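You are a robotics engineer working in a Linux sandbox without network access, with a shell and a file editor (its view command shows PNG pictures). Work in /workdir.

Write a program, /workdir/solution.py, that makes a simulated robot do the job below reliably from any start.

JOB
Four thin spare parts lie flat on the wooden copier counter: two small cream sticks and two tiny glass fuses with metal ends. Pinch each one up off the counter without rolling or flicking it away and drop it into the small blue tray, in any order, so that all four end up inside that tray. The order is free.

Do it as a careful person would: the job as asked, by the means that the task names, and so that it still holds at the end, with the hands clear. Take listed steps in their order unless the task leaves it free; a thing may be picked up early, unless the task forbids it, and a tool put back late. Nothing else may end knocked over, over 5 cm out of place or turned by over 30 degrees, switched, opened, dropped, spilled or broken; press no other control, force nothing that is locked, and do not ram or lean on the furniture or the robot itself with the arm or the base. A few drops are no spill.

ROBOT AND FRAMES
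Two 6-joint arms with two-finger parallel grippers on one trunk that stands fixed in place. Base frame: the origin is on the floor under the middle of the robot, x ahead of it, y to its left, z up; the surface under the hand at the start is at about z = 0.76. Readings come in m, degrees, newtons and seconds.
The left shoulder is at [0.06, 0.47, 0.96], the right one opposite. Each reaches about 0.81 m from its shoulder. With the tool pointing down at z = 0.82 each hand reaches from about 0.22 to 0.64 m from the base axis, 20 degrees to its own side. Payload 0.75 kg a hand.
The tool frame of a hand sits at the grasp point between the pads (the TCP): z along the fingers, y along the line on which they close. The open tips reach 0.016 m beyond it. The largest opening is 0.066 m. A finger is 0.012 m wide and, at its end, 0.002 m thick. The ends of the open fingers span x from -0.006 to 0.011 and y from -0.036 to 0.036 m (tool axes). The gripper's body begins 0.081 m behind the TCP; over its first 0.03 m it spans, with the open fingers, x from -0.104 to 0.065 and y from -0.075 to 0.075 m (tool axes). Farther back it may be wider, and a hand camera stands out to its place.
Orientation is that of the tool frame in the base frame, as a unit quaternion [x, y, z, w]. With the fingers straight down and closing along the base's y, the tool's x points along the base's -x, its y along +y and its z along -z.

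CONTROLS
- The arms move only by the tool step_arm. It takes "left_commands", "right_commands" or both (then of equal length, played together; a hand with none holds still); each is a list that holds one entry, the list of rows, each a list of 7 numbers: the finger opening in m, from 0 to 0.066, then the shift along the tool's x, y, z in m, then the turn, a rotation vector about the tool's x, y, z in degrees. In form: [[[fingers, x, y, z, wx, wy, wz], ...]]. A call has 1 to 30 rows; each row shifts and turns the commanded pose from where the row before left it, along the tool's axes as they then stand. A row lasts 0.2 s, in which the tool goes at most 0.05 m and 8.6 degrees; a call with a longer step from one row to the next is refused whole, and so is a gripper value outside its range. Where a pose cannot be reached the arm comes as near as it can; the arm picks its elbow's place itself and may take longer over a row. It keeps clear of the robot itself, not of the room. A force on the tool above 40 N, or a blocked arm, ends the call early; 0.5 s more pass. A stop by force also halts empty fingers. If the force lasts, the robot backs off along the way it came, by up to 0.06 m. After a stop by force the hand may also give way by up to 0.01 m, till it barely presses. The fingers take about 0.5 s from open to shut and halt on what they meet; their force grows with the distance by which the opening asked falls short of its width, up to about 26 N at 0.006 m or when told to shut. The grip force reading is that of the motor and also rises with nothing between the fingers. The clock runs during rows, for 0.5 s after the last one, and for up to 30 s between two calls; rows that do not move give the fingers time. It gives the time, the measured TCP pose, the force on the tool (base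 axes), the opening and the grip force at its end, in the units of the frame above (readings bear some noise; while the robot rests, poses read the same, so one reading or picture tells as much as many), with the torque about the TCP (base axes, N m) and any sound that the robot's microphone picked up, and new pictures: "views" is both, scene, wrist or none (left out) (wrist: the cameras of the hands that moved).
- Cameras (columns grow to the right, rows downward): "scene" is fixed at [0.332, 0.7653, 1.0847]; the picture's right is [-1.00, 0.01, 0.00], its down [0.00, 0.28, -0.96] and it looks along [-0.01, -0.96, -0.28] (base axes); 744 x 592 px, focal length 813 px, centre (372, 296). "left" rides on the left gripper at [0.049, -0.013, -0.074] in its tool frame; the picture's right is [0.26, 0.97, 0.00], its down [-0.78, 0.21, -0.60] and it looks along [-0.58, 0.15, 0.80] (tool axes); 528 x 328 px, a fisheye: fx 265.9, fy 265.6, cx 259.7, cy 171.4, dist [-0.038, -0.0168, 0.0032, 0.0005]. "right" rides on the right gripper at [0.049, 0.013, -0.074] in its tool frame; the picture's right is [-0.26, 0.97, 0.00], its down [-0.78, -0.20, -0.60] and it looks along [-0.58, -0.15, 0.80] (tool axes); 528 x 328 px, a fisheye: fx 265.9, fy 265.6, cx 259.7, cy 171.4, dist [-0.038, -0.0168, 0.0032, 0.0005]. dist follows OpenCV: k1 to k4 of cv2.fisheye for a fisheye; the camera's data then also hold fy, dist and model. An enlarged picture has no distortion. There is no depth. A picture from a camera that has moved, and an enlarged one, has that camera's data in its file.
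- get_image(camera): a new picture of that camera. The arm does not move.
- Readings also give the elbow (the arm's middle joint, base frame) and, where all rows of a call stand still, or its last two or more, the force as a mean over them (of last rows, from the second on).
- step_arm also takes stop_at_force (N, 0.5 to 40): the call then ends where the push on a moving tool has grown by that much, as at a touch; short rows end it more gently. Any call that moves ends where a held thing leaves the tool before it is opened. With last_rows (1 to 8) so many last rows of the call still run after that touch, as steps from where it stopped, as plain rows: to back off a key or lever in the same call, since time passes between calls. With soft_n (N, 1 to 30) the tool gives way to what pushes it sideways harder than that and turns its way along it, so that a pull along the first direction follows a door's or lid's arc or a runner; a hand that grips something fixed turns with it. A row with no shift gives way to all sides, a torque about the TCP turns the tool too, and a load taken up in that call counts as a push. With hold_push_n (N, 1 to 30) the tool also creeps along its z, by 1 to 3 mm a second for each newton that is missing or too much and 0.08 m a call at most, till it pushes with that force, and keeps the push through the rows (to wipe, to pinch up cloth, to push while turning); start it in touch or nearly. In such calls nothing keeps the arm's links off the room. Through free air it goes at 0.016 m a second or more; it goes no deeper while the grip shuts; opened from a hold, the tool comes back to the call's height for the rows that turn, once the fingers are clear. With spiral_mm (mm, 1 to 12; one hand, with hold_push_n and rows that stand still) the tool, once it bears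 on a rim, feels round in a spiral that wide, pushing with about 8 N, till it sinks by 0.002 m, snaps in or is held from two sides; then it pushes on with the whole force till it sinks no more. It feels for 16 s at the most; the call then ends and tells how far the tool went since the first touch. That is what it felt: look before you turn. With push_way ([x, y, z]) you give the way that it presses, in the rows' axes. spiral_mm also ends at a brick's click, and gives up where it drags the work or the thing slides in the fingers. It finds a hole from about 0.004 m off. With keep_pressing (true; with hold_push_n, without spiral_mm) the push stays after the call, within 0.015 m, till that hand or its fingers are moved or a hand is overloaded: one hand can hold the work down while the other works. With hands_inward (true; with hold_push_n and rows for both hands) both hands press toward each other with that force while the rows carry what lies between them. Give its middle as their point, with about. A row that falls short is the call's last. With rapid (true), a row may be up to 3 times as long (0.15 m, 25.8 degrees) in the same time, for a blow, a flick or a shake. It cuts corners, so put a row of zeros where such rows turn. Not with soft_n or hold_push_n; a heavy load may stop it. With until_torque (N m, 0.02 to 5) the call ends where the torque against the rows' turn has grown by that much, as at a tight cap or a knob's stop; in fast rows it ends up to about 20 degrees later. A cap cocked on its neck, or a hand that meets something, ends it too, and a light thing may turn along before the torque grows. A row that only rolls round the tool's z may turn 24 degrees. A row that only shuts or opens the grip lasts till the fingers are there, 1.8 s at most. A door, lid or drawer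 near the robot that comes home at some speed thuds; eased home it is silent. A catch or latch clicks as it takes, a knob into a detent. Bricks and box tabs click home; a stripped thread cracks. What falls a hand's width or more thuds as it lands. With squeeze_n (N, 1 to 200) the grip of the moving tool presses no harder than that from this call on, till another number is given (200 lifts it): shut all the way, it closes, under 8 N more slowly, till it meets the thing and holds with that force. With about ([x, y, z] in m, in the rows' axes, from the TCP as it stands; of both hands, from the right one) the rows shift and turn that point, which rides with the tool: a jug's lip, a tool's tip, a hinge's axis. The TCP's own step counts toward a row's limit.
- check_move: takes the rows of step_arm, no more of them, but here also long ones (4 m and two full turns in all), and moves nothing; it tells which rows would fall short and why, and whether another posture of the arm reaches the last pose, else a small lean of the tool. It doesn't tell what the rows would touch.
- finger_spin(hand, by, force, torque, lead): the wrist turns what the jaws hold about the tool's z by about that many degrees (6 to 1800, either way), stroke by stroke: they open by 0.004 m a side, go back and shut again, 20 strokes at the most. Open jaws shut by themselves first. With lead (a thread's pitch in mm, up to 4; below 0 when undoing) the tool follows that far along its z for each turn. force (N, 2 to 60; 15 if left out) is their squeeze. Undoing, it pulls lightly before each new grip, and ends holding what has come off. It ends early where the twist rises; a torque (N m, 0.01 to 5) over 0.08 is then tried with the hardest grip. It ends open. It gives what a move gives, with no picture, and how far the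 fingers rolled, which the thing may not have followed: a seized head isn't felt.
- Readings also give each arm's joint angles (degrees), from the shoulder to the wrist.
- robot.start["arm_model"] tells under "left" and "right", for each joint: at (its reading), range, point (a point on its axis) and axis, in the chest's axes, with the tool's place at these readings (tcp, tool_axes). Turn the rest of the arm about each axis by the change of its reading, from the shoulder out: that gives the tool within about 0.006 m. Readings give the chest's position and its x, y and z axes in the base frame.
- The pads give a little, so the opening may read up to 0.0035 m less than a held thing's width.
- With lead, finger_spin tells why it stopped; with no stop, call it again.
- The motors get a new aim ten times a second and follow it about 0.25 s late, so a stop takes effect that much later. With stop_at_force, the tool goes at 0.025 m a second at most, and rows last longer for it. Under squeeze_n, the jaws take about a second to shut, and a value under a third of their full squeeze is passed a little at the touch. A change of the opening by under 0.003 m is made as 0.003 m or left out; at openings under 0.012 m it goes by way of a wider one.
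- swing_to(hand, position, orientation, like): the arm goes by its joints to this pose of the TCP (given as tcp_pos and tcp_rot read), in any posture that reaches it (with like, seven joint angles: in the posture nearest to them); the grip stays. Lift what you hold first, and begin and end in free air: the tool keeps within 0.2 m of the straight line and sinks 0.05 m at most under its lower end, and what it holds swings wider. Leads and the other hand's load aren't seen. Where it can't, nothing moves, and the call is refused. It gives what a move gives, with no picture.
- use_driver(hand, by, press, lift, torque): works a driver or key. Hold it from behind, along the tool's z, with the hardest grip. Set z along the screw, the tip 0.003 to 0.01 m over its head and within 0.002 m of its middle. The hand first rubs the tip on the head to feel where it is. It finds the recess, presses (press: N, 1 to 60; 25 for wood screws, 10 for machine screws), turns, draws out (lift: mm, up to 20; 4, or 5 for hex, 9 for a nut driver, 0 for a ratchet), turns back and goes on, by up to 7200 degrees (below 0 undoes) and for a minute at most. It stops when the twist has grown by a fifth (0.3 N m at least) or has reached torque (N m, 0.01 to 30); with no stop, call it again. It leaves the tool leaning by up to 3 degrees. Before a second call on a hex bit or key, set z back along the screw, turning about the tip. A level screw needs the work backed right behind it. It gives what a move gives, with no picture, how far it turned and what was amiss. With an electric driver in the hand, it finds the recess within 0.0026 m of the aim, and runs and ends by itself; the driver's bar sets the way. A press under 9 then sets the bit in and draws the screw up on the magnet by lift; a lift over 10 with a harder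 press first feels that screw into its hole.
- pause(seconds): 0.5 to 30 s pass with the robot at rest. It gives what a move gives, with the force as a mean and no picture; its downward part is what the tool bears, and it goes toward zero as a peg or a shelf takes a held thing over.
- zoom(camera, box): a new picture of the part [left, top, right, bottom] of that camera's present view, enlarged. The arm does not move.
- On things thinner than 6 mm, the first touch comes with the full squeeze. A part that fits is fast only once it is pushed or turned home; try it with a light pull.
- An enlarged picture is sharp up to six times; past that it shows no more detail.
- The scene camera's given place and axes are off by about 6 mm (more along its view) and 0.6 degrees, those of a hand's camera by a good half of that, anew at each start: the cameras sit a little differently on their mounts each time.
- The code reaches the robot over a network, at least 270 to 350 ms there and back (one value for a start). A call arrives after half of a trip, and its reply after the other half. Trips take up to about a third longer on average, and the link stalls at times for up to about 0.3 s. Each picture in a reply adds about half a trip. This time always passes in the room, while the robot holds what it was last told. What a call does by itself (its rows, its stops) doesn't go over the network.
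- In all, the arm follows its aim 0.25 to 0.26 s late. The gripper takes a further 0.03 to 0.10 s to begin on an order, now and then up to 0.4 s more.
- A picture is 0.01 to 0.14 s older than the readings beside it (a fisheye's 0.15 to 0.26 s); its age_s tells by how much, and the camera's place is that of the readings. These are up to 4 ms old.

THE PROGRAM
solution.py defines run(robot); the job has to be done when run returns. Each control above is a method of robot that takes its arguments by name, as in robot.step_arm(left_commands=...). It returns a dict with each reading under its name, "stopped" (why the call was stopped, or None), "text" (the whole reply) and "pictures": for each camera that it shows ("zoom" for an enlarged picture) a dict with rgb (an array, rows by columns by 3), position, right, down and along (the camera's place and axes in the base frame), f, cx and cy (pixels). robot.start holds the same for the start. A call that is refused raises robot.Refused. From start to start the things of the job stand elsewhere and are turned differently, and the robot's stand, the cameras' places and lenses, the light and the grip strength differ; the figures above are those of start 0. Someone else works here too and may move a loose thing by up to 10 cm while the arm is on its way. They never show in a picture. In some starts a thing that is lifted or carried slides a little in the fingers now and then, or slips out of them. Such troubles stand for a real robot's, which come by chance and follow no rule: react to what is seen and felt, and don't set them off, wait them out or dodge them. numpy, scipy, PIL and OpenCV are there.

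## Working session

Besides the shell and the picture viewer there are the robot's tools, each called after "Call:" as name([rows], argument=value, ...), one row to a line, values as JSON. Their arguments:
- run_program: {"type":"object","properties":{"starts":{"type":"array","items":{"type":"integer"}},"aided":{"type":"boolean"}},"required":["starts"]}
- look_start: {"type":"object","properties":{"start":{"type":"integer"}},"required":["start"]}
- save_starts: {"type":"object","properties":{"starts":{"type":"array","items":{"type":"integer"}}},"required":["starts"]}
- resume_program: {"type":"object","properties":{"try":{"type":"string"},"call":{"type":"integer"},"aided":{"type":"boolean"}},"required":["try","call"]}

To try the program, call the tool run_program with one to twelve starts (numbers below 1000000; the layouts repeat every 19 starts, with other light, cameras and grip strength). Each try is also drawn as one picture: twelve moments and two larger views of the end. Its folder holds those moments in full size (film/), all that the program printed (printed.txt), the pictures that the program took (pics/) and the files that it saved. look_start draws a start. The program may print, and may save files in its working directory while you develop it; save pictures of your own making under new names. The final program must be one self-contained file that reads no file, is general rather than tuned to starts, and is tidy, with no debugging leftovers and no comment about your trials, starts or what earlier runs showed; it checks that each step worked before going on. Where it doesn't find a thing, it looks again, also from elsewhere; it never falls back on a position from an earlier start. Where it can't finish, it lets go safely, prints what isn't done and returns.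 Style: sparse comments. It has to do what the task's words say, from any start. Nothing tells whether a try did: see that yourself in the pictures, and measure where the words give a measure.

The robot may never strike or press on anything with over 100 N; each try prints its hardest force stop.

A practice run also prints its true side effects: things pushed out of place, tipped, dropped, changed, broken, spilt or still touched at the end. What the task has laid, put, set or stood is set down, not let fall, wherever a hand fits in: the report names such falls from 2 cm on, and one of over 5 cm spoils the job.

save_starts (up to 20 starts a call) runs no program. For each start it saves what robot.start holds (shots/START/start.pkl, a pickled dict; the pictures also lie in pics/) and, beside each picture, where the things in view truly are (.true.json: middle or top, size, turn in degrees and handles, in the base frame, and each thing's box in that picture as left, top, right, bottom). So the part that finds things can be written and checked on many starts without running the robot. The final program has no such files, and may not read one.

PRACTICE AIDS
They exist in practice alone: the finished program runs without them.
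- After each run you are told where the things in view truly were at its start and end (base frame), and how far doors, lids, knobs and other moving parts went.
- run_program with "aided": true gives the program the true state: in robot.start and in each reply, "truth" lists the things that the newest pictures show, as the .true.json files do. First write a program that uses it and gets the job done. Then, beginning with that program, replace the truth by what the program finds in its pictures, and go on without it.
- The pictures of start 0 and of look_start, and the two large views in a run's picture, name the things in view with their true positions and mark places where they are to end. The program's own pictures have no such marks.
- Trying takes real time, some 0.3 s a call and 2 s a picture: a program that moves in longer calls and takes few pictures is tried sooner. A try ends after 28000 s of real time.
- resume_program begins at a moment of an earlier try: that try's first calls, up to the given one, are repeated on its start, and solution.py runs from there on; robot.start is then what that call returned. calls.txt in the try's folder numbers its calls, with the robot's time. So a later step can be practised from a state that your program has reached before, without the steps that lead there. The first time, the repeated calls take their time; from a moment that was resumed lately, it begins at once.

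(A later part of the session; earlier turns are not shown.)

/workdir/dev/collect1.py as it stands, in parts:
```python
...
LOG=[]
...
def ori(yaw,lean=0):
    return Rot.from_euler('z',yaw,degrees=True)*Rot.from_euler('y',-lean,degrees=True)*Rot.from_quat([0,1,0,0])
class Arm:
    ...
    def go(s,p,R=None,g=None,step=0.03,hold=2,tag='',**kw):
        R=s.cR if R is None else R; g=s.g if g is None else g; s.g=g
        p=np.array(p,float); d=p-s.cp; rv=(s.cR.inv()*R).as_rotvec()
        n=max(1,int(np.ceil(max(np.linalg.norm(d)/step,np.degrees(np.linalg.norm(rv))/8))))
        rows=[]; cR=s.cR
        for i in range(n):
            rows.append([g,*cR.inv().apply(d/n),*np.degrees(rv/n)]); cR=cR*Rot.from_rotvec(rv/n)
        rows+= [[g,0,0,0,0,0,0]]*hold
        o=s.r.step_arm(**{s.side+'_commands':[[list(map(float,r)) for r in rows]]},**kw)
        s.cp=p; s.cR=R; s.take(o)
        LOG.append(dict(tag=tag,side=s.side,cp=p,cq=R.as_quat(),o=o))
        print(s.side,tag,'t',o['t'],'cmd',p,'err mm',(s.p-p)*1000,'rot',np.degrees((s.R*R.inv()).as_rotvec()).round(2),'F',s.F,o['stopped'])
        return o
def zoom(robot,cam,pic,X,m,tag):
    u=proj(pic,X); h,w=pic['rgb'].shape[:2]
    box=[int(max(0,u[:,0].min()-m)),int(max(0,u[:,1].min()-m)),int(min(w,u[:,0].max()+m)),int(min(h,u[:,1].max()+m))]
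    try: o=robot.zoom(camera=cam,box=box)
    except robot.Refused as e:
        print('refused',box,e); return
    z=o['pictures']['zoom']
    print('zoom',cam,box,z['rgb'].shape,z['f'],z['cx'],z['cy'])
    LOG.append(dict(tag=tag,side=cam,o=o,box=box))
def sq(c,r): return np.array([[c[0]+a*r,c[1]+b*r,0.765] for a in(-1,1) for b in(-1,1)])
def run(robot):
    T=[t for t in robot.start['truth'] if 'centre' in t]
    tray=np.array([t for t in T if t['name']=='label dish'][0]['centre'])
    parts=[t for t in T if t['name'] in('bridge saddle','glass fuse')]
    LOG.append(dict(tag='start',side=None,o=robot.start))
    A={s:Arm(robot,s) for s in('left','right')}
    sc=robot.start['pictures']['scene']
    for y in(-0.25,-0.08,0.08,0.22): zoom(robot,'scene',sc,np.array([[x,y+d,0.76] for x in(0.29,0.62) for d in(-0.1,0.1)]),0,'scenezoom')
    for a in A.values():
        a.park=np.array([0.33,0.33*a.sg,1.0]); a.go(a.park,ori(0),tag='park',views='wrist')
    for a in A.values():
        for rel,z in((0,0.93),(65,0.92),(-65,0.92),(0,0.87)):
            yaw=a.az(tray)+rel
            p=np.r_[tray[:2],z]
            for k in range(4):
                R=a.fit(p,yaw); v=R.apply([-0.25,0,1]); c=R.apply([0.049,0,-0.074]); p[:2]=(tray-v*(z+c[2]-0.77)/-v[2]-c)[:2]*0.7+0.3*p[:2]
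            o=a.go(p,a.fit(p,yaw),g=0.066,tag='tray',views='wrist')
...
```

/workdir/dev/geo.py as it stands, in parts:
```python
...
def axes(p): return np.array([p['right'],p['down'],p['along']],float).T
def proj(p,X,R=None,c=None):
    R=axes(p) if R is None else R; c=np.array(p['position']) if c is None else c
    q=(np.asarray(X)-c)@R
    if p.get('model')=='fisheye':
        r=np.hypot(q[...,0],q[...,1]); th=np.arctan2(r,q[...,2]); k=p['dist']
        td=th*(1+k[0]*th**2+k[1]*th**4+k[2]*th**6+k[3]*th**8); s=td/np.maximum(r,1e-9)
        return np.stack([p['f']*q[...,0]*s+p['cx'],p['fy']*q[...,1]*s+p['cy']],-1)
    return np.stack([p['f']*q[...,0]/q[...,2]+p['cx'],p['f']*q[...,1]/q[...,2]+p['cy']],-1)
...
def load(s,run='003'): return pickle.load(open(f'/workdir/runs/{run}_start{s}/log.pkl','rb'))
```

```bash
cd /workdir/dev; python3 -c "
from geo import *
ims=[]
for s in (0,10,13,16,8,17):
    z=[l['o']['pictures']['zoom']['rgb'][:,:,::-1] for l in load(s) if l['tag']=='trayzoom']
    ims.append(z[(s*3+1)%8])
cv2.imwrite('../pics/a.png',np.vstack([np.hstack(ims[:3]),np.hstack(ims[3:])]))
ims=[]
for s in (0,10,13,16,8,17):
    z=[l['o']['pictures']['zoom']['rgb'][:,:,::-1] for l in load(s) if l['tag']=='lowzoom']
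    ims.append(np.hstack([cv2.resize(i,(352,352),interpolation=cv2.INTER_AREA) for i in z]))
cv2.imwrite('../pics/b.png',np.vstack(ims[1:5]))
"
```

```text
(no output)
```

View /workdir/pics/a.png

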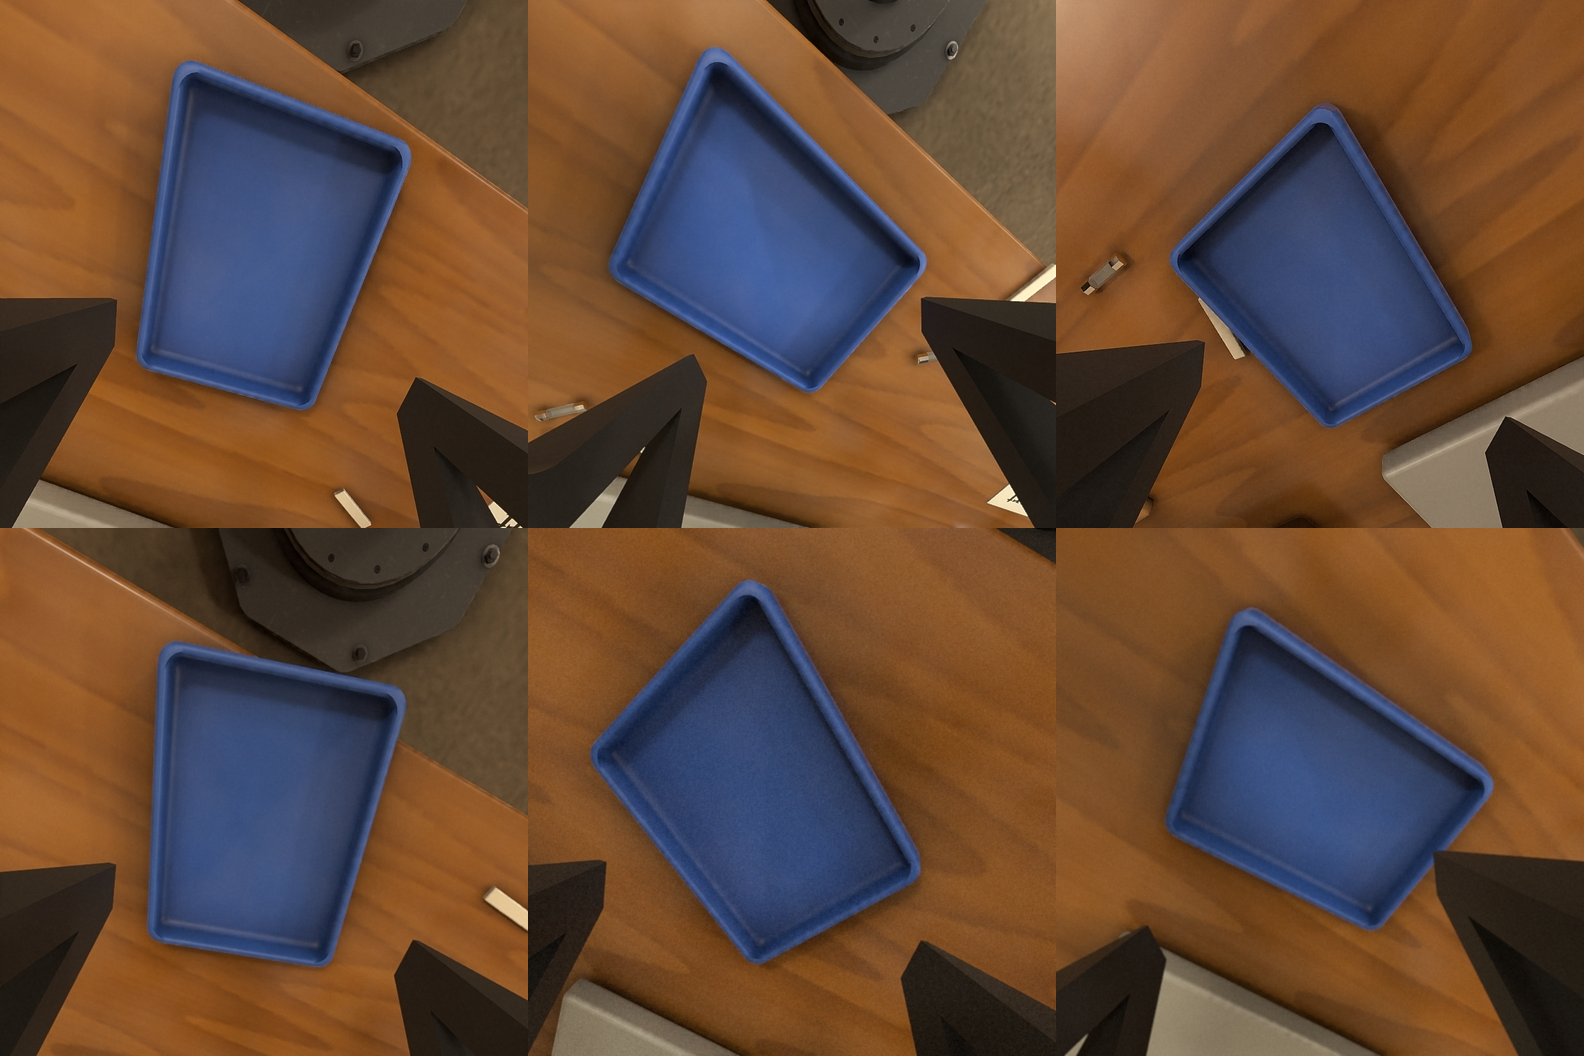

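View /workdir/pics/b.png

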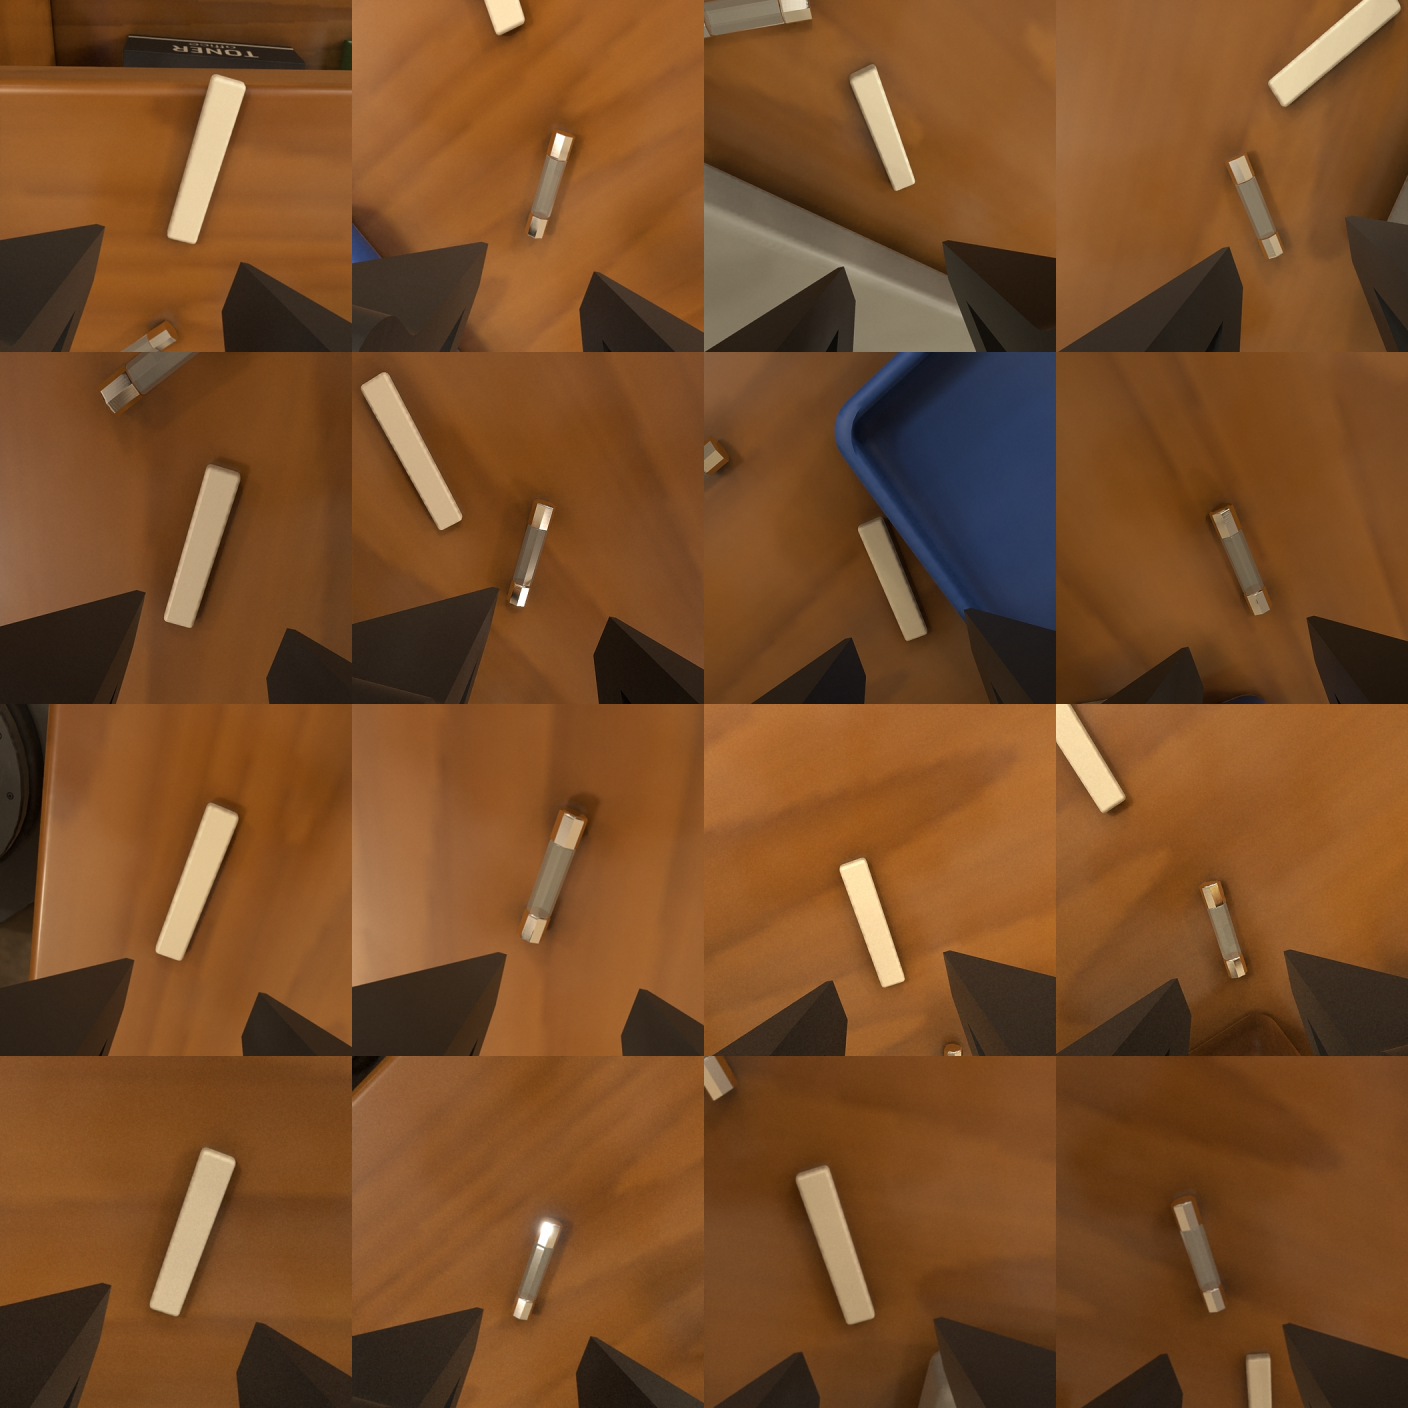

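```bash
cd /workdir/dev; cat > tray.py <<'EOF'
from geo import *
def model(a=.065,b=.05,rc=.008,rb=.0015,dr=0.0,h=.02):
    P=[]
    for z,ins in [(0,rb+dr),(0.3*rb,0.3*rb+dr),(rb,dr),(h-rb,0),(h-0.3*rb,0.3*rb),(h,rb)]:
        for k,(sx,sy) in enumerate([(1,1),(-1,1),(-1,-1),(1,-1)]):
            for t in np.radians(np.linspace(0,90,5)+90*k):
                P.append([sx*(a-rc)+(rc-ins)*np.cos(t),sy*(b-rc)+(rc-ins)*np.sin(t),z])
    return np.array(P)
def contour(p):
    im=p['rgb'].astype(np.float32); bl=cv2.GaussianBlur(im[...,2]-im[...,0],(0,0),0.7)
    m=((bl>12)&(im[...,2]>1.4*im[...,0])).astype(np.uint8)
    m=cv2.morphologyEx(m,cv2.MORPH_OPEN,np.ones((3,3)))
    cs,_=cv2.findContours(m,cv2.RETR_EXTERNAL,cv2.CHAIN_APPROX_NONE); c=max(cs,key=cv2.contourArea)[:,0].astype(np.float32)
    t=np.roll(c,-4,0)-np.roll(c,4,0); n=np.c_[-t[:,1],t[:,0]]; n/=np.linalg.norm(n,axis=1,keepdims=True)+1e-9
    if ((c-c.mean(0))*n).sum()<0: n=-n
    c,n=c[::4],n[::4]
    s=np.arange(-4,4.01,0.25,dtype=np.float32); q=c[:,None]+s[None,:,None]*n[:,None]
    v=cv2.remap(bl,q[...,0],q[...,1],cv2.INTER_LINEAR,borderMode=cv2.BORDER_REPLICATE)
    lo,hi=v[:,-3:].mean(1),v[:,:3].mean(1)
    f=np.clip((v-lo[:,None])/(hi-lo)[:,None],0,1); e=s[0]+0.25*(f.sum(1)-0.5)
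    h,w=m.shape
    ok=(lo<-35)&(hi>10)&(c>4).all(1)&(c<[w-5,h-5]).all(1)
    return (c+e[:,None]*n)[ok]+0.5
def resid(u,pts):
    H=cv2.convexHull(u.astype(np.float32),returnPoints=False)[:,0]; A=u[H]; B=np.roll(A,-1,0); t=B-A; L=np.linalg.norm(t,axis=1); k=L>1e-3
    n=(np.c_[t[:,1],-t[:,0]]/np.maximum(L,1e-9)[:,None])[k]; A=A[k]
    if ((A-u.mean(0))*n).sum()<0: n=-n
    return (pts@n.T-(A*n).sum(1)).max(1)
def fitpose(p,pts,M,tray,x0=None):
    W=Rot.from_euler('z',tray['yaw'],degrees=True).apply(M)+[*tray['centre'][:2],0.76]
    def r(x): return resid(proj(p,W,Rot.from_rotvec(x[:3]).as_matrix()@axes(p),p['position']+x[3:]),pts)
    if x0 is None: x0=least_squares(r,np.zeros(6),x_scale=[1,1,1,.2,.2,.2]).x
    s=least_squares(r,x0,loss='soft_l1',f_scale=0.3,x_scale=[1,1,1,.2,.2,.2])
    return s.x,s.fun
def views(starts,run='003'):
    V=[]
    for s in starts:
        L=load(s,run); tray=[t for t in L[0]['o']['truth'] if t['name']=='label dish' and 'centre' in t][0]
        for i,l in enumerate(L):
            if l['tag']=='trayzoom': V.append((s,L[i-1],l['o']['pictures']['zoom'],tray))
    return V
if __name__=='__main__':
    from scipy.optimize import minimize
    V=views((0,10,13,16,8,17))[::3]; C=[contour(v[2]) for v in V]
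    X=[fitpose(v[2],c,model(),v[3])[0] for v,c in zip(V,C)]
    def r(y):
        M=model(.065,.05+y[0]/1e3,y[1]/1e3,y[2]/1e3,y[3]/1e3)
        return np.concatenate([fitpose(v[2],c,M,v[3],x)[1] for v,c,x in zip(V,C,X)])
    s=least_squares(r,[0.01,8,1.5,0.1],diff_step=None,jac=lambda y:np.array([(r(y+0.05*e)-r(y-0.05*e))/0.1 for e in np.eye(4)]).T,loss='soft_l1',f_scale=0.3,max_nfev=8)
    print(s.x,np.median(np.abs(s.fun)),np.std(s.fun))
EOF
time python3 tray.py
```

```text
[0.0039 7.9185 2.5858 0.5079] 0.0744506463420862 0.15686611334947953
real	0m5.922s
user	0m6.040s
sys	0m0.076s
```

```bash
cd /workdir/dev; cat > e4.py <<'EOF'
from tray import *
M=model(.065,.05,.008,.0026,0)
for s,l,p,tray in views((0,10,13,16,8,17)):
    x,r=fitpose(p,contour(p),M,tray); sd=l['side']; o=l['o']
    tp=np.array(o[sd+'_tcp_pos']); R=Rot.from_quat(o[sd+'_tcp_rot']); q,D=ik(tp,R,sd)
    F=Rot.from_euler('z',q[0],degrees=True).inv()
    E=Rot.from_rotvec(x[:3]); tcp=p['position']+x[3:]+E.apply(tp-p['position'])
    print(s,sd[0],q.round(0),'rot(rad,tan,z)',np.degrees(F.apply(x[:3])).round(2),'tcp err',(F.apply(tcp-tp)*1000).round(1),np.median(abs(r)).round(2))
EOF
python3 e4.py
```

```text
0 l [-49.  40.  44.  -0.  85.   0.] rot(rad,tan,z) [-2.15 -0.19 -3.04] tcp err [ 3.7  0.8 -0.7] 0.05
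0 l [-50.  38.  42.   0.  85. -65.] rot(rad,tan,z) [-1.95 -0.18 -3.05] tcp err [-0.3  5.4 -0.5] 0.06
0 l [-49.  37.  42.   0.  85.  65.] rot(rad,tan,z) [-2.35  0.25 -3.05] tcp err [ 2.5 -4.4 -0.3] 0.06
0 l [-49.  33.  44.   0.  80.   0.] rot(rad,tan,z) [-2.15 -0.11 -2.84] tcp err [ 3.9  1.4 -0.4] 0.06
0 r [56. 29. 25. -0. 85.  0.] rot(rad,tan,z) [-1.45 -1.44  1.62] tcp err [4.6 7.2 1.6] 0.09
0 r [ 56.  28.  25.  -0.  83. -65.] rot(rad,tan,z) [-0.95 -1.21  1.73] tcp err [2.1 8.  0.9] 0.09
0 r [57. 27. 24. -0. 83. 66.] rot(rad,tan,z) [-1.62 -1.87  1.65] tcp err [2.4 3.8 1. ] 0.13
0 r [56. 24. 27. -0. 75.  0.] rot(rad,tan,z) [-1.37 -1.27  1.76] tcp err [4.9 6.7 2.2] 0.09
10 l [-54.  30.  26.   0.  89.  -0.] rot(rad,tan,z) [ 1.84 -1.84  0.72] tcp err [ 5.6 -6.4  2.7] 0.13
10 l [-55.  29.  26.   0.  87. -65.] rot(rad,tan,z) [ 1.54 -2.58  0.6 ] tcp err [ 3.  -3.4  2.4] 0.21
10 l [-54.  28.  26.   0.  86.  66.] rot(rad,tan,z) [ 1.53 -1.76  0.68] tcp err [ 4.3 -6.7  2.5] 0.05
10 l [-54.  23.  24.   0.  83.   0.] rot(rad,tan,z) [ 1.45 -1.65  0.52] tcp err [ 6.6 -5.6  2.9] 0.1
10 r [51. 32. 30.  0. 92.  0.] rot(rad,tan,z) [ 6.82 -0.45 -4.41] tcp err [-1.4 -5.9  4.8] 0.07
10 r [ 51.  30.  27.   0.  92. -65.] rot(rad,tan,z) [ 7.21 -0.47 -4.39] tcp err [ 2.7 -2.6  5.4] 0.06
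10 r [52. 29. 27.  0. 92. 66.] rot(rad,tan,z) [ 6.49 -0.47 -4.41] tcp err [-7.1 -3.8  5. ] 0.05
10 r [52. 26. 29.  0. 86.  0.] rot(rad,tan,z) [ 6.85 -0.67 -5.05] tcp err [-1.3 -6.6  5. ] 0.07
13 l [-54.  30.  27.  -0.  81.  -0.] rot(rad,tan,z) [-2.41  1.46  0.26] tcp err [-3.2  1.7 -0.5] 0.08
13 l [-55.  28.  26.  -0.  79. -65.] rot(rad,tan,z) [-1.92  1.75  0.26] tcp err [ 0.2  4.9 -0.2] 0.12
13 l [-54.  28.  25.  -0.  80.  66.] rot(rad,tan,z) [-2.63  1.45  0.18] tcp err [-8.   2.9 -2. ] 0.08
13 l [-54.  24.  27.  -0.  72.   0.] rot(rad,tan,z) [-2.83  1.49  0.34] tcp err [-3.4  2.7 -0.5] 0.11
13 r [47. 34. 34.  0. 90.  0.] rot(rad,tan,z) [ 2.64 -0.47 -4.91] tcp err [-3.  -0.9 -2.5] 0.07
13 r [ 47.  32.  32.   0.  90. -65.] rot(rad,tan,z) [ 2.78 -0.75 -4.88] tcp err [ 0.6 -3.3 -2.7] 0.08
13 r [48. 32. 32.  0. 90. 66.] rot(rad,tan,z) [ 2.72 -0.65 -4.89] tcp err [-3.1  3.6 -2.5] 0.07
13 r [47. 28. 34. -0. 84.  0.] rot(rad,tan,z) [ 2.52 -0.54 -5.23] tcp err [-2.7 -1.4 -2.2] 0.1
16 l [-58.  41.  46.   0.  84.  -1.] rot(rad,tan,z) [-3.11 -0.94  4.13] tcp err [-2.7 -5.8  2.1] 0.07
16 l [-59.  39.  44.   0.  85. -65.] rot(rad,tan,z) [-3.32 -1.12  4.07] tcp err [ 0.  -5.4  2. ] 0.07
16 l [-58.  39.  44.   0.  84.  65.] rot(rad,tan,z) [-2.71 -0.66  4.14] tcp err [-2.4 -3.4  2.1] 0.06
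16 l [-58.  34.  46.   0.  78.   0.] rot(rad,tan,z) [-3.02 -0.91  4.41] tcp err [-2.1 -5.   2.1] 0.08
16 r [59. 37. 38. -0. 88.  0.] rot(rad,tan,z) [ 3.08 -1.47 -0.67] tcp err [-0.3  4.8  4.1] 0.07
16 r [ 59.  34.  35.  -0.  89. -65.] rot(rad,tan,z) [ 3.35 -1.38 -0.62] tcp err [-0.9  2.5  5. ] 0.16
16 r [60. 34. 36. -0. 88. 66.] rot(rad,tan,z) [ 2.68 -1.49 -0.69] tcp err [0.9 5.9 4.4] 0.06
16 r [59. 30. 37. -0. 82.  0.] rot(rad,tan,z) [ 2.96 -1.56 -0.98] tcp err [-0.5  4.4  4.6] 0.09
8 l [-58.  29.  26.   0.  81.  -0.] rot(rad,tan,z) [-1.4  -1.55  2.13] tcp err [-2.5 -3.2 -0.2] 0.27
8 l [-59.  29.  27.   0.  79. -66.] rot(rad,tan,z) [-1.75 -1.98  1.87] tcp err [-3.1  0.5 -0.7] 0.26
8 l [-58.  29.  28.   0.  78.  66.] rot(rad,tan,z) [-2.49 -0.39  1.95] tcp err [-1.1 -0.   0.2] 0.07
8 l [-58.  22.  24.   0.  74.   0.] rot(rad,tan,z) [-2.17 -0.9   2.08] tcp err [0.2 0.2 0.2] 0.19
8 r [48. 47. 57.  0. 79.  0.] rot(rad,tan,z) [ 1.86 -2.6  -0.71] tcp err [ 2.2  8.7 -3.7] 0.07
8 r [ 48.  45.  56.  -0.  79. -66.] rot(rad,tan,z) [ 1.65 -2.83 -0.75] tcp err [ 3.   5.5 -3.5] 0.08
8 r [49. 45. 56. -0. 79. 66.] rot(rad,tan,z) [ 1.52 -3.03 -0.63] tcp err [ 3.6 12.3 -3.5] 0.21
8 r [49. 41. 57.  0. 73.  0.] rot(rad,tan,z) [ 1.79 -2.67 -0.91] tcp err [ 2.6  7.8 -3.4] 0.07
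17 l [-49.  29.  25.   0.  88.  -0.] rot(rad,tan,z) [-2.53  0.67 -0.35] tcp err [-2.2  8.6 -0.8] 0.08
17 l [-50.  28.  25.  -0.  86. -66.] rot(rad,tan,z) [-1.48  0.95 -0.26] tcp err [-5.4  6.4 -1.2] 0.19
17 l [-49.  28.  25.  -0.  86.  66.] rot(rad,tan,z) [-2.71  0.94 -0.32] tcp err [ 0.3  4.8 -0.4] 0.09
17 l [-49.  22.  24.  -0.  82.   0.] rot(rad,tan,z) [-2.35  0.74 -0.11] tcp err [-1.5  8.2 -0.6] 0.07
17 r [50. 29. 26.  0. 87.  0.] rot(rad,tan,z) [-5.39 -1.17  0.05] tcp err [1.9 9.4 0.1] 0.21
17 r [ 49.  29.  28.   0.  84. -65.] rot(rad,tan,z) [-3.84 -0.03  0.33] tcp err [ 0.6  3.8 -0.2] 0.12
17 r [50. 28. 26.  0. 84. 66.] rot(rad,tan,z) [-5.89 -1.74  0.18] tcp err [ 3.8  6.5 -0.1] 0.26
17 r [50. 23. 27.  0. 78.  1.] rot(rad,tan,z) [-5.03 -1.06  0.68] tcp err [2.9 7.9 0.4] 0.24
```

```bash
cd /workdir/dev; cat > e5.py <<'EOF'
from geo import *
for c in ('left','right'):
  for s in range(0,19,3):
    d=pickle.load(open(f'../shots/{s}/start.pkl','rb')); p=d['pictures'][c]; R=Rot.from_quat(d[c+'_tcp_rot'])
    print(c,s,R.inv().apply(p['position']-np.array(d[c+'_tcp_pos'])), R.inv().apply(axes(p).T).ravel().round(3),p['f'],p['cx'],p['cy'])
ims=[]
for s in (0,10):
  for sd in('left','right'):
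    L=load(s)
    i=[i for i,l in enumerate(L) if l['tag']=='lowzoom' and l['side']==sd][-1]
    p=L[i]['o']['pictures']['zoom']; o=L[i-1]['o']; R=Rot.from_quat(o[sd+'_tcp_rot']); w=o[sd+'_grip_width']/2
    im=(255*(p['rgb'][:,:,::-1]/255.)**0.5).astype(np.uint8).copy()
    for sg in(-1,1):
        for P in([0.005,w,.016],[-0.005,w,.016],[0.005,w+.002,.016],[0,w,0]):
            u=proj(p,o[sd+'_tcp_pos']+R.apply(np.array(P)*[1,sg,1])); cv2.circle(im,tuple(int(x) for x in u),2,(0,255,0),-1)
    ims.append(im[264:])
cv2.imwrite('../pics/a.png',np.vstack([np.hstack(ims[:2]),np.hstack(ims[2:])]))
EOF
python3 e5.py
```

```text
left 0 [ 0.0481 -0.0124 -0.0737] [ 0.257  0.966 -0.001 -0.776  0.206 -0.596 -0.576  0.154  0.803] 265.9 259.7 171.4
left 3 [ 0.0489 -0.0129 -0.0735] [ 0.255  0.967  0.001 -0.776  0.206 -0.596 -0.577  0.151  0.803] 265.9 259.7 171.4
left 6 [ 0.0485 -0.0126 -0.0739] [ 0.256  0.967 -0.001 -0.776  0.205 -0.596 -0.577  0.153  0.803] 265.9 259.7 171.4
left 9 [ 0.0489 -0.0132 -0.0735] [ 0.255  0.967  0.001 -0.774  0.205 -0.598 -0.579  0.152  0.801] 265.9 259.7 171.4
left 12 [ 0.048  -0.0134 -0.0735] [ 0.255  0.967 -0.    -0.776  0.205 -0.597 -0.577  0.153  0.802] 265.9 259.7 171.4
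left 15 [ 0.0489 -0.0134 -0.0734] [ 0.253  0.967 -0.001 -0.775  0.203 -0.598 -0.578  0.152  0.801] 265.9 259.7 171.4
left 18 [ 0.0484 -0.0133 -0.0736] [ 0.257  0.966 -0.    -0.777  0.207 -0.594 -0.574  0.153  0.804] 265.9 259.7 171.4
right 0 [ 0.0477  0.014  -0.0725] [-0.256  0.967 -0.    -0.775 -0.205 -0.598 -0.579 -0.153  0.801] 265.9 259.7 171.4
right 3 [ 0.05    0.0126 -0.0726] [-0.258  0.966 -0.    -0.775 -0.207 -0.598 -0.577 -0.154  0.802] 265.9 259.7 171.4
right 6 [ 0.0491  0.0143 -0.0725] [-0.257  0.966  0.001 -0.775 -0.206 -0.597 -0.577 -0.155  0.802] 265.9 259.7 171.4
right 9 [ 0.0491  0.0114 -0.0727] [-0.257  0.967 -0.    -0.774 -0.206 -0.599 -0.579 -0.153  0.801] 265.9 259.7 171.4
right 12 [ 0.0474  0.0126 -0.0729] [-0.255  0.967  0.001 -0.776 -0.204 -0.597 -0.578 -0.153  0.802] 265.9 259.7 171.4
right 15 [ 0.0489  0.0114 -0.0726] [-0.259  0.966  0.    -0.774 -0.208 -0.598 -0.577 -0.155  0.802] 265.9 259.7 171.4
right 18 [ 0.0492  0.0118 -0.0727] [-0.255  0.967  0.002 -0.777 -0.204 -0.596 -0.576 -0.153  0.803] 265.9 259.7 171.4
```

View /workdir/pics/a.png

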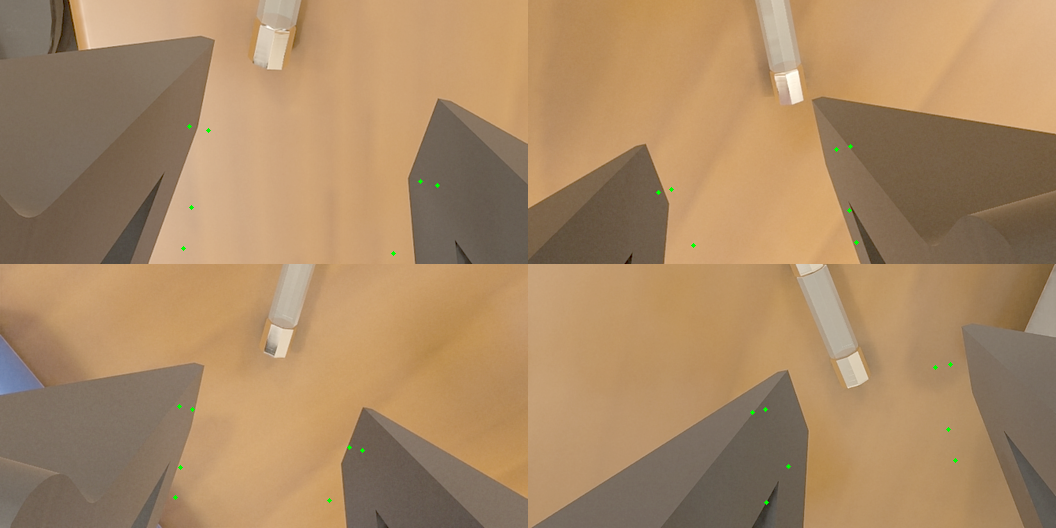

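```bash
cd /workdir/dev; cat > e6.py <<'EOF'
from geo import *
def mount(sg):
    r=np.array([0.256*sg,0.9667,0]); a=np.array([-0.577,0.153*sg,0.802]); a/=np.linalg.norm(a); r-=a*(a@r); r/=np.linalg.norm(r)
    return np.array([r,np.cross(a,r),a]).T, np.array([0.049,-0.013*sg,-0.0735])
def corners_(p,sg,w):
    A,c=mount(sg); out=[]
    for s in(-1,1):
        xs=np.arange(-0.008,0.026,0.0001); ys=s*(w/2+np.arange(-0.009,0.016,0.0001))
        X,Y=np.meshgrid(xs,ys,indexing='ij'); u=(proj(p,np.dstack([X,Y,X*0+0.016]),A,c)-0.5).astype(np.float32)
        im=cv2.GaussianBlur(cv2.remap(p['rgb'],u[...,0],u[...,1],cv2.INTER_LINEAR,borderMode=cv2.BORDER_REPLICATE).astype(np.float32).max(2),(0,0),1)
        th=(np.percentile(im,5)+np.median(im[-40:]))/2
        n,lab=cv2.connectedComponents((im<th).astype(np.uint8)); k=np.bincount(lab[:40,-80:].ravel(),minlength=2)[1:].argmax()+1
        sc=np.where(lab==k,X-s*Y,-9); i=np.unravel_index(sc.argmax(),sc.shape)
        out.append([X[i],Y[i],0.016])
    return np.array(out),c
for s in (0,10,13,16,8,17):
  L=load(s)
  for sd,sg in(('left',1),('right',-1)):
    res={}
    for i,l in enumerate(L):
        if l['tag'] in('lowzoom','trayzoom') and l['side']==sd:
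            w=L[i-1]['o'][sd+'_grip_width']; P,c=corners_(l['o']['pictures']['zoom'],sg,w)
            k=w/(P[1,1]-P[0,1]); res.setdefault(round(w,2),[]).append(np.r_[c+(P.mean(0)-c)*k,P[1,0]-P[0,0],P[1,1]-P[0,1],w]*1000)
    print(s,sd[0],*[f'{np.median(v,0).round(1)} sd{np.std(v,0)[:3].round(1)}' for k,v in res.items()])
EOF
python3 e6.py
```

```text
0 l [14.5 -1.7 15.5 -0.1 66.4 66. ] sd[1.6 1.9 3.9] [14.3 -1.6 16.  -0.1 24.4 24.4] sd[0. 0. 0.]
0 r [12.4 -0.4 16.3  0.6 65.8 66. ] sd[0.1 0.  0.2] [12.4 -0.4 16.4  0.4 23.9 24. ] sd[0. 0. 0.]
10 l [11.5  0.3 17.4 -0.5 64.8 65.9] sd[5.1 3.3 6.4] [11.6  0.3 17.5 -0.2 23.5 23.9] sd[0.2 0.1 0.4]
10 r [10.6  5.5 16.3 -0.2 65.7 65.9] sd[0.  0.1 0.2] [-13.   -9.   81.9   3.8  17.   24.4] sd[23.4 14.4 65.2]
13 l [10.8  4.2 14.7  0.  67.  66. ] sd[2.6 1.3 2.3] [10.5  4.4 15.3 -0.1 24.5 24.3] sd[0. 0. 0.]
13 r [ 8.8  1.5 19.1  1.2 64.  66. ] sd[6.8 3.3 8.7] [ 4.8  1.9 15.9  0.  24.  24. ] sd[1.5 0.7 2.8]
16 l [ 7.8  1.5 17.7 -0.3 64.7 65.9] sd[3.5 4.4 8.4] [ 7.8  1.5 18.1 -0.3 23.3 23.9] sd[0.  0.  0.2]
16 r [10.1 -0.2 17.9  8.8 64.5 65.9] sd[4.7 3.3 6.4] [ 7.4 -0.2 18.5  0.2 23.4 24. ] sd[0.1 0.  0.2]
8 l [10.   1.1 15.6 -0.1 66.3 66. ] sd[0.1 0.  0.1] [ 9.9  1.1 16.  -0.2 24.5 24.5] sd[0. 0. 0.]
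8 r [ 6.7 -0.4 11.4  0.2 69.6 66. ] sd[0.1 0.1 0.1] [ 6.8 -0.5 11.5  0.2 24.8 23.6] sd[0.1 0.1 0.2]
17 l [10.7 -3.2 15.9 -0.8 66.2 66.1] sd[2.5 1.1 2. ] [ 9.  -3.4 18.8 -0.8 23.4 24.1] sd[2.  0.  3.9]
17 r [10.  -3.3 18.6  0.5 64.2 66.1] sd[0.1 0.1 0.2] [11.5 -2.8 17.   1.7 23.7 24. ] sd[1.6 0.6 1.7]
```

```bash
cd /workdir/dev; cat > e7.py <<'EOF'
from geo import *
from scipy.optimize import minimize
exec(open('e6.py').read().split('for s in (0')[0])
D=[]
for s,sd,sg,off in((8,'left',1,[10,1.1,15.8]),(0,'right',-1,[12.4,-.4,16.3]),(0,'left',1,[14.3,-1.6,16.])):
    L=load(s)
    for tag in('lowzoom','trayzoom'):
        i=[i for i,l in enumerate(L) if l['tag']==tag and l['side']==sd][-1]
        p=L[i]['o']['pictures']['zoom']; D.append((p,sg,L[i-1]['o'][sd+'_grip_width'],np.array(off)/1000-[0.010,0,0.016],(p['rgb'].max(2)<85)))
def wedge(y,w,s,H=0.045):
    x0,t,a,b,c,b2=y; x0/=1000;t/=1000
    return np.array([[0.010,0,0],[x0,0,0],[0.010,t,0],[x0,t,0],[0.010+a*H,0,H],[x0-c*H,0,H],[0.010+a*H,t+b*H,H],[x0-c*H,t+b2*H,H]])*[1,s,-1]+[0,s*w/2,0.016]
def render(y,d):
    p,sg,w,off,m=d; A,c=mount(sg); im=np.zeros(m.shape,np.uint8); roi=im.copy()
    for s in(-1,1):
        u=proj(p,wedge(y,w,s)+off,A,c)-.5; cv2.fillConvexPoly(im,cv2.convexHull((u*16).astype(np.int32)),255,cv2.LINE_AA,4)
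        cv2.circle(roi,tuple(int(v) for v in u[0]),int(p['f']*0.2),1,-1)
    return im/255.,roi
def cost(y): return sum((np.abs(r-d[4])*roi).sum() for d in D for r,roi in [render(y,d)])
s=minimize(cost,[0.1,1.8,.15,.4,.5,.4],method='Powell',options=dict(xtol=1e-2,ftol=1e-4)); print(s.x,s.fun)
ims=[]
for d in D:
    im=(255*(d[0]['rgb'][:,:,::-1]/255.)**0.5).astype(np.uint8).copy(); r,_=render(s.x,d)
    cv2.drawContours(im,cv2.findContours((r>.5).astype(np.uint8),0,1)[0],-1,(0,255,0),1); ims.append(im[264:])
cv2.imwrite('../pics/a.png',np.vstack([np.hstack(ims[:2]),np.hstack(ims[2:4])]))
EOF
python3 e7.py
```

```text
[0.0531 1.6443 0.1447 0.5996 0.1301 1.1745] 13449.050980392156
```

View /workdir/pics/a.png

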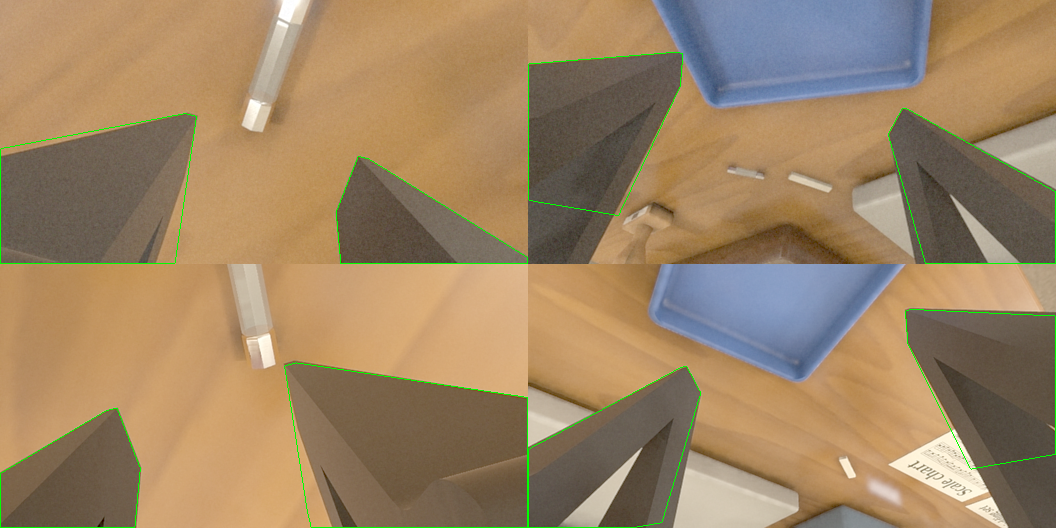

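```bash
cd /workdir/dev; python3 - <<'EOF'
s=open('e7.py').read()
s=s.replace("x0,t,a,b,c,b2=y;","x0,t,a,b,c,e=y; b2=b;").replace("[0.010+a*H,0,H],[x0-c*H,0,H]","[0.010+a*H,e*H,H],[x0-c*H,e*H,H]").replace("[0.1,1.8,.15,.4,.5,.4]","[0.1,1.8,.15,.5,.5,.1]")
s=s.replace("s=minimize(cost,[0.1,1.8,.15,.5,.5,.1],method='Powell',options=dict(xtol=1e-2,ftol=1e-4))","s=minimize(cost,[0.1,1.8,.15,.5,.45,.1],method='Nelder-Mead',options=dict(maxfev=500,initial_simplex=np.array([0.1,1.8,.15,.5,.45,.1])+np.vstack([np.zeros(6),np.diag([.5,.5,.05,.05,.05,.05])])))")
s+='''
ims=[]
for st,sd in((14,'right'),(7,'left'),(2,'left'),(12,'right')):
    d=pickle.load(open(f'../shots/{st}/start.pkl','rb')); p=d['pictures']['scene']; R=Rot.from_quat(d[sd+'_tcp_rot']); t=np.array(d[sd+'_tcp_pos'])
    K=2.5; c=proj(p,t+[0,0,0.055]); M=np.array([[K,0,200-K*c[0]],[0,K,240-K*c[1]]])
    im=cv2.warpAffine((255*(p['rgb'][:,:,::-1]/255.)**0.6).astype(np.uint8),M,(400,480))
    for sg in(-1,1):
        u=(proj(p,t+R.apply(wedge(s.x,.066,sg,.06)))-c)*K+[200,240]; cv2.polylines(im,[cv2.convexHull(u.astype(np.int32))],True,(0,255,0),1)
    for z in(-.081,-.111):
        u=(proj(p,t+R.apply([[-.104,-.075,z],[-.104,.075,z],[.065,.075,z],[.065,-.075,z]]))-c)*K+[200,240]; cv2.polylines(im,[u.astype(np.int32)],True,(0,0,255),1)
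    ims.append(im)
cv2.imwrite('../pics/b.png',np.hstack(ims))
'''
open('e7.py','w').write(s)
EOF
python3 e7.py
```

```text
[0.2522 1.4322 0.1606 0.5698 0.4184 0.112 ] 11164.066666666668
```

View /workdir/pics/b.png

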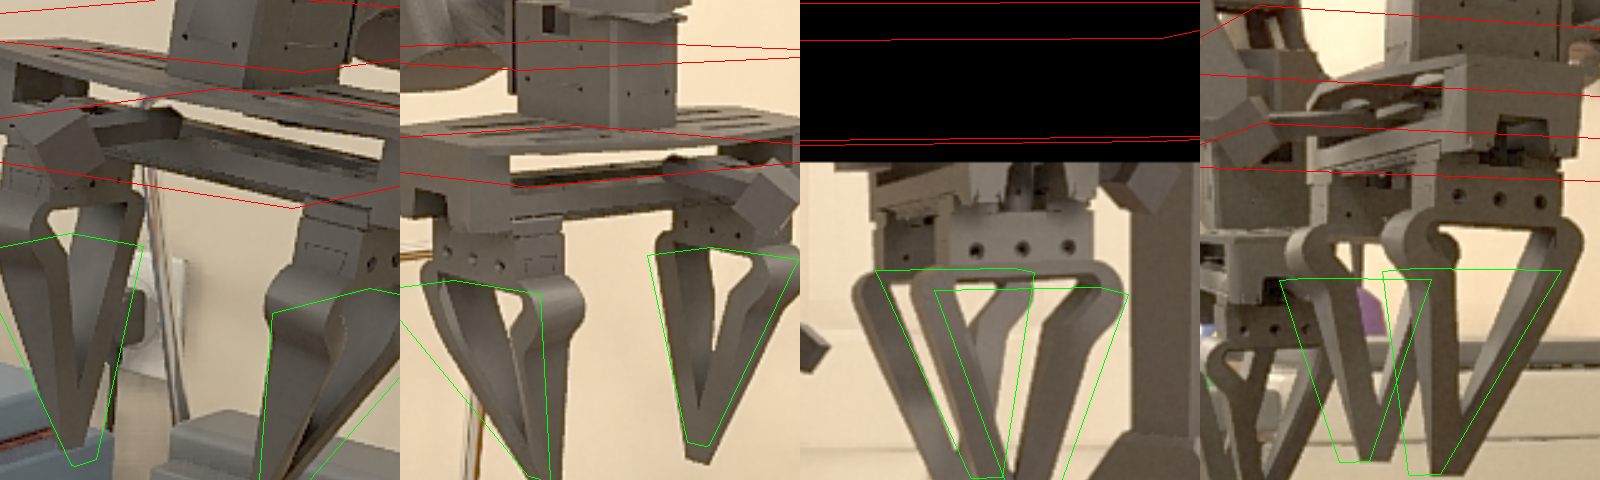

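```bash
cd /workdir; python3 - <<'EOF'
s=open('dev/collect1.py').read().split('def run(robot):')[0].replace("print(s.side,tag","(s.side,tag").replace("print('zoom'","('zoom'")
s+='''def run(robot):
    a=Arm(robot,'left'); sc=robot.start['pictures']['scene']
    p=np.array([0.36,0.22,0.96])
    for yaw,g in((0,0.066),(-90,0.024),(-90,0.0)):
        a.go(p,Rot.from_euler('x',-10,degrees=True)*ori(yaw),g=g,hold=5,tag='pose')
        if g: zoom(robot,'scene',sc,np.array([p+[-.13,0,-.02],p+[.13,0,.15]]),0,'big')
        zoom(robot,'scene',sc,np.array([p+[-.04,0,-.025],p+[.04,0,.05]]),0,'tip')
    pickle.dump(LOG,open('log.pkl','wb'))
'''
open('solution.py','w').write(s)
EOF
```

```text
(no output)
```

Call:
run_program(starts=[0])

```text
start 0: the program ran to its end; ended at 12 s after 8 calls; force stops 0; side effects: none; picture: runs/004_start0/film.png
truly, at the start (base frame, m): bridge saddle middle [0.53, 0.192, 0.762], turned 154.0 degrees; label dish top [0.415, 0.057, 0.764], turned 11.0 degrees; bridge saddle middle [0.48, -0.275, 0.762], turned -46.0 degrees; glass fuse middle [0.371, 0.22, 0.763], turned 166.0 degrees; glass fuse middle [0.413, -0.113, 0.763], turned 40.0 degrees; label dish middle [0.415, 0.057, 0.77], turned 11.0 degrees; card in a pouch middle [0.45, 0.35, 0.761], turned -87.0 degrees; rubber stamp middle [0.53, -0.32, 0.799], turned -90.0 degrees; card in a pouch middle [0.45, 0.52, 0.761], turned -90.0 degrees; index card middle [0.43, -0.43, 0.761], turned -90.0 degrees; comb punch lever middle [0.779, 0.07, 1.026], turned to -0.0 degrees (shut 0.0, open 60.0)
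truly, at the end (base frame, m): bridge saddle middle [0.53, 0.192, 0.762], turned 154.0 degrees; label dish top [0.415, 0.057, 0.764], turned 11.0 degrees; bridge saddle middle [0.48, -0.275, 0.762], turned -46.0 degrees; glass fuse middle [0.371, 0.22, 0.763], turned 166.0 degrees; glass fuse middle [0.413, -0.113, 0.763], turned 40.0 degrees; card in a pouch middle [0.45, 0.35, 0.761], turned -87.0 degrees; label dish middle [0.415, 0.057, 0.77], turned 11.0 degrees; card in a pouch middle [0.45, 0.52, 0.761], turned -90.0 degrees; rubber stamp middle [0.53, -0.32, 0.799], turned -90.0 degrees; pouch press lid middle [0.706, 0.44, 0.855], turned to -0.0 degrees (shut 0.0, open 85.0); index card middle [0.43, -0.43, 0.761], turned -90.0 degrees; pouch press middle [0.709, 0.44, 0.81], turned -90.0 degrees
truly, parts that move: comb punch lever turns from 0 (shut) to 60 (open) degrees: -0 at the start, -0 to -0 on the way, -0 at the end; pouch press lid turns from 0 (shut) to 85 (open) degrees: -0 at the start, -0 to -0 on the way, -0 at the end
```

```bash
cd /workdir/dev; python3 - <<'EOF'
from geo import *
L=load(0,'004'); ims=[]
for l in L:
    if l['tag']=='pose': o=l['o']; continue
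    p=l['o']['pictures']['zoom']; R=Rot.from_quat(o['left_tcp_rot']); t=np.array(o['left_tcp_pos'])
    side=abs(R.apply([1,0,0])[0])>.5; s=0.0005 if l['tag']=='big' else 0.00015
    U,V=np.meshgrid((np.arange(500)-250)*s,0.025-(np.arange(420)[::-1])*s)
    P=np.dstack([U,U*0+(0.033 if l['tag']=='tip' else 0),V]) if side else np.dstack([U*0,U,V])
    u=proj(p,t+R.apply(P.reshape(-1,3))).reshape(420,500,2).astype(np.float32)
    im=cv2.remap((255*(p['rgb'][:,:,::-1]/255.)**0.6).astype(np.uint8),u[...,0],u[...,1],cv2.INTER_LINEAR)
    g=0.02 if l['tag']=='big' else 0.01
    for k in range(-12,13):
        x=int(250+k*g/s); cv2.line(im,(x,0),(x,420),(0,255,0) if k else (0,0,255),1)
        y=int(420-(0.009+k*g)/s); cv2.line(im,(0,y),(500,y),(0,255,0) if k else (0,0,255),1)
    ims.append(im)
ims.append(ims[0]*0)
cv2.imwrite('../pics/b.png',np.vstack([np.hstack([ims[0],ims[2],ims[5]]),np.hstack([ims[1],ims[3],ims[4]])]))
EOF
```

```text
(no output)
```

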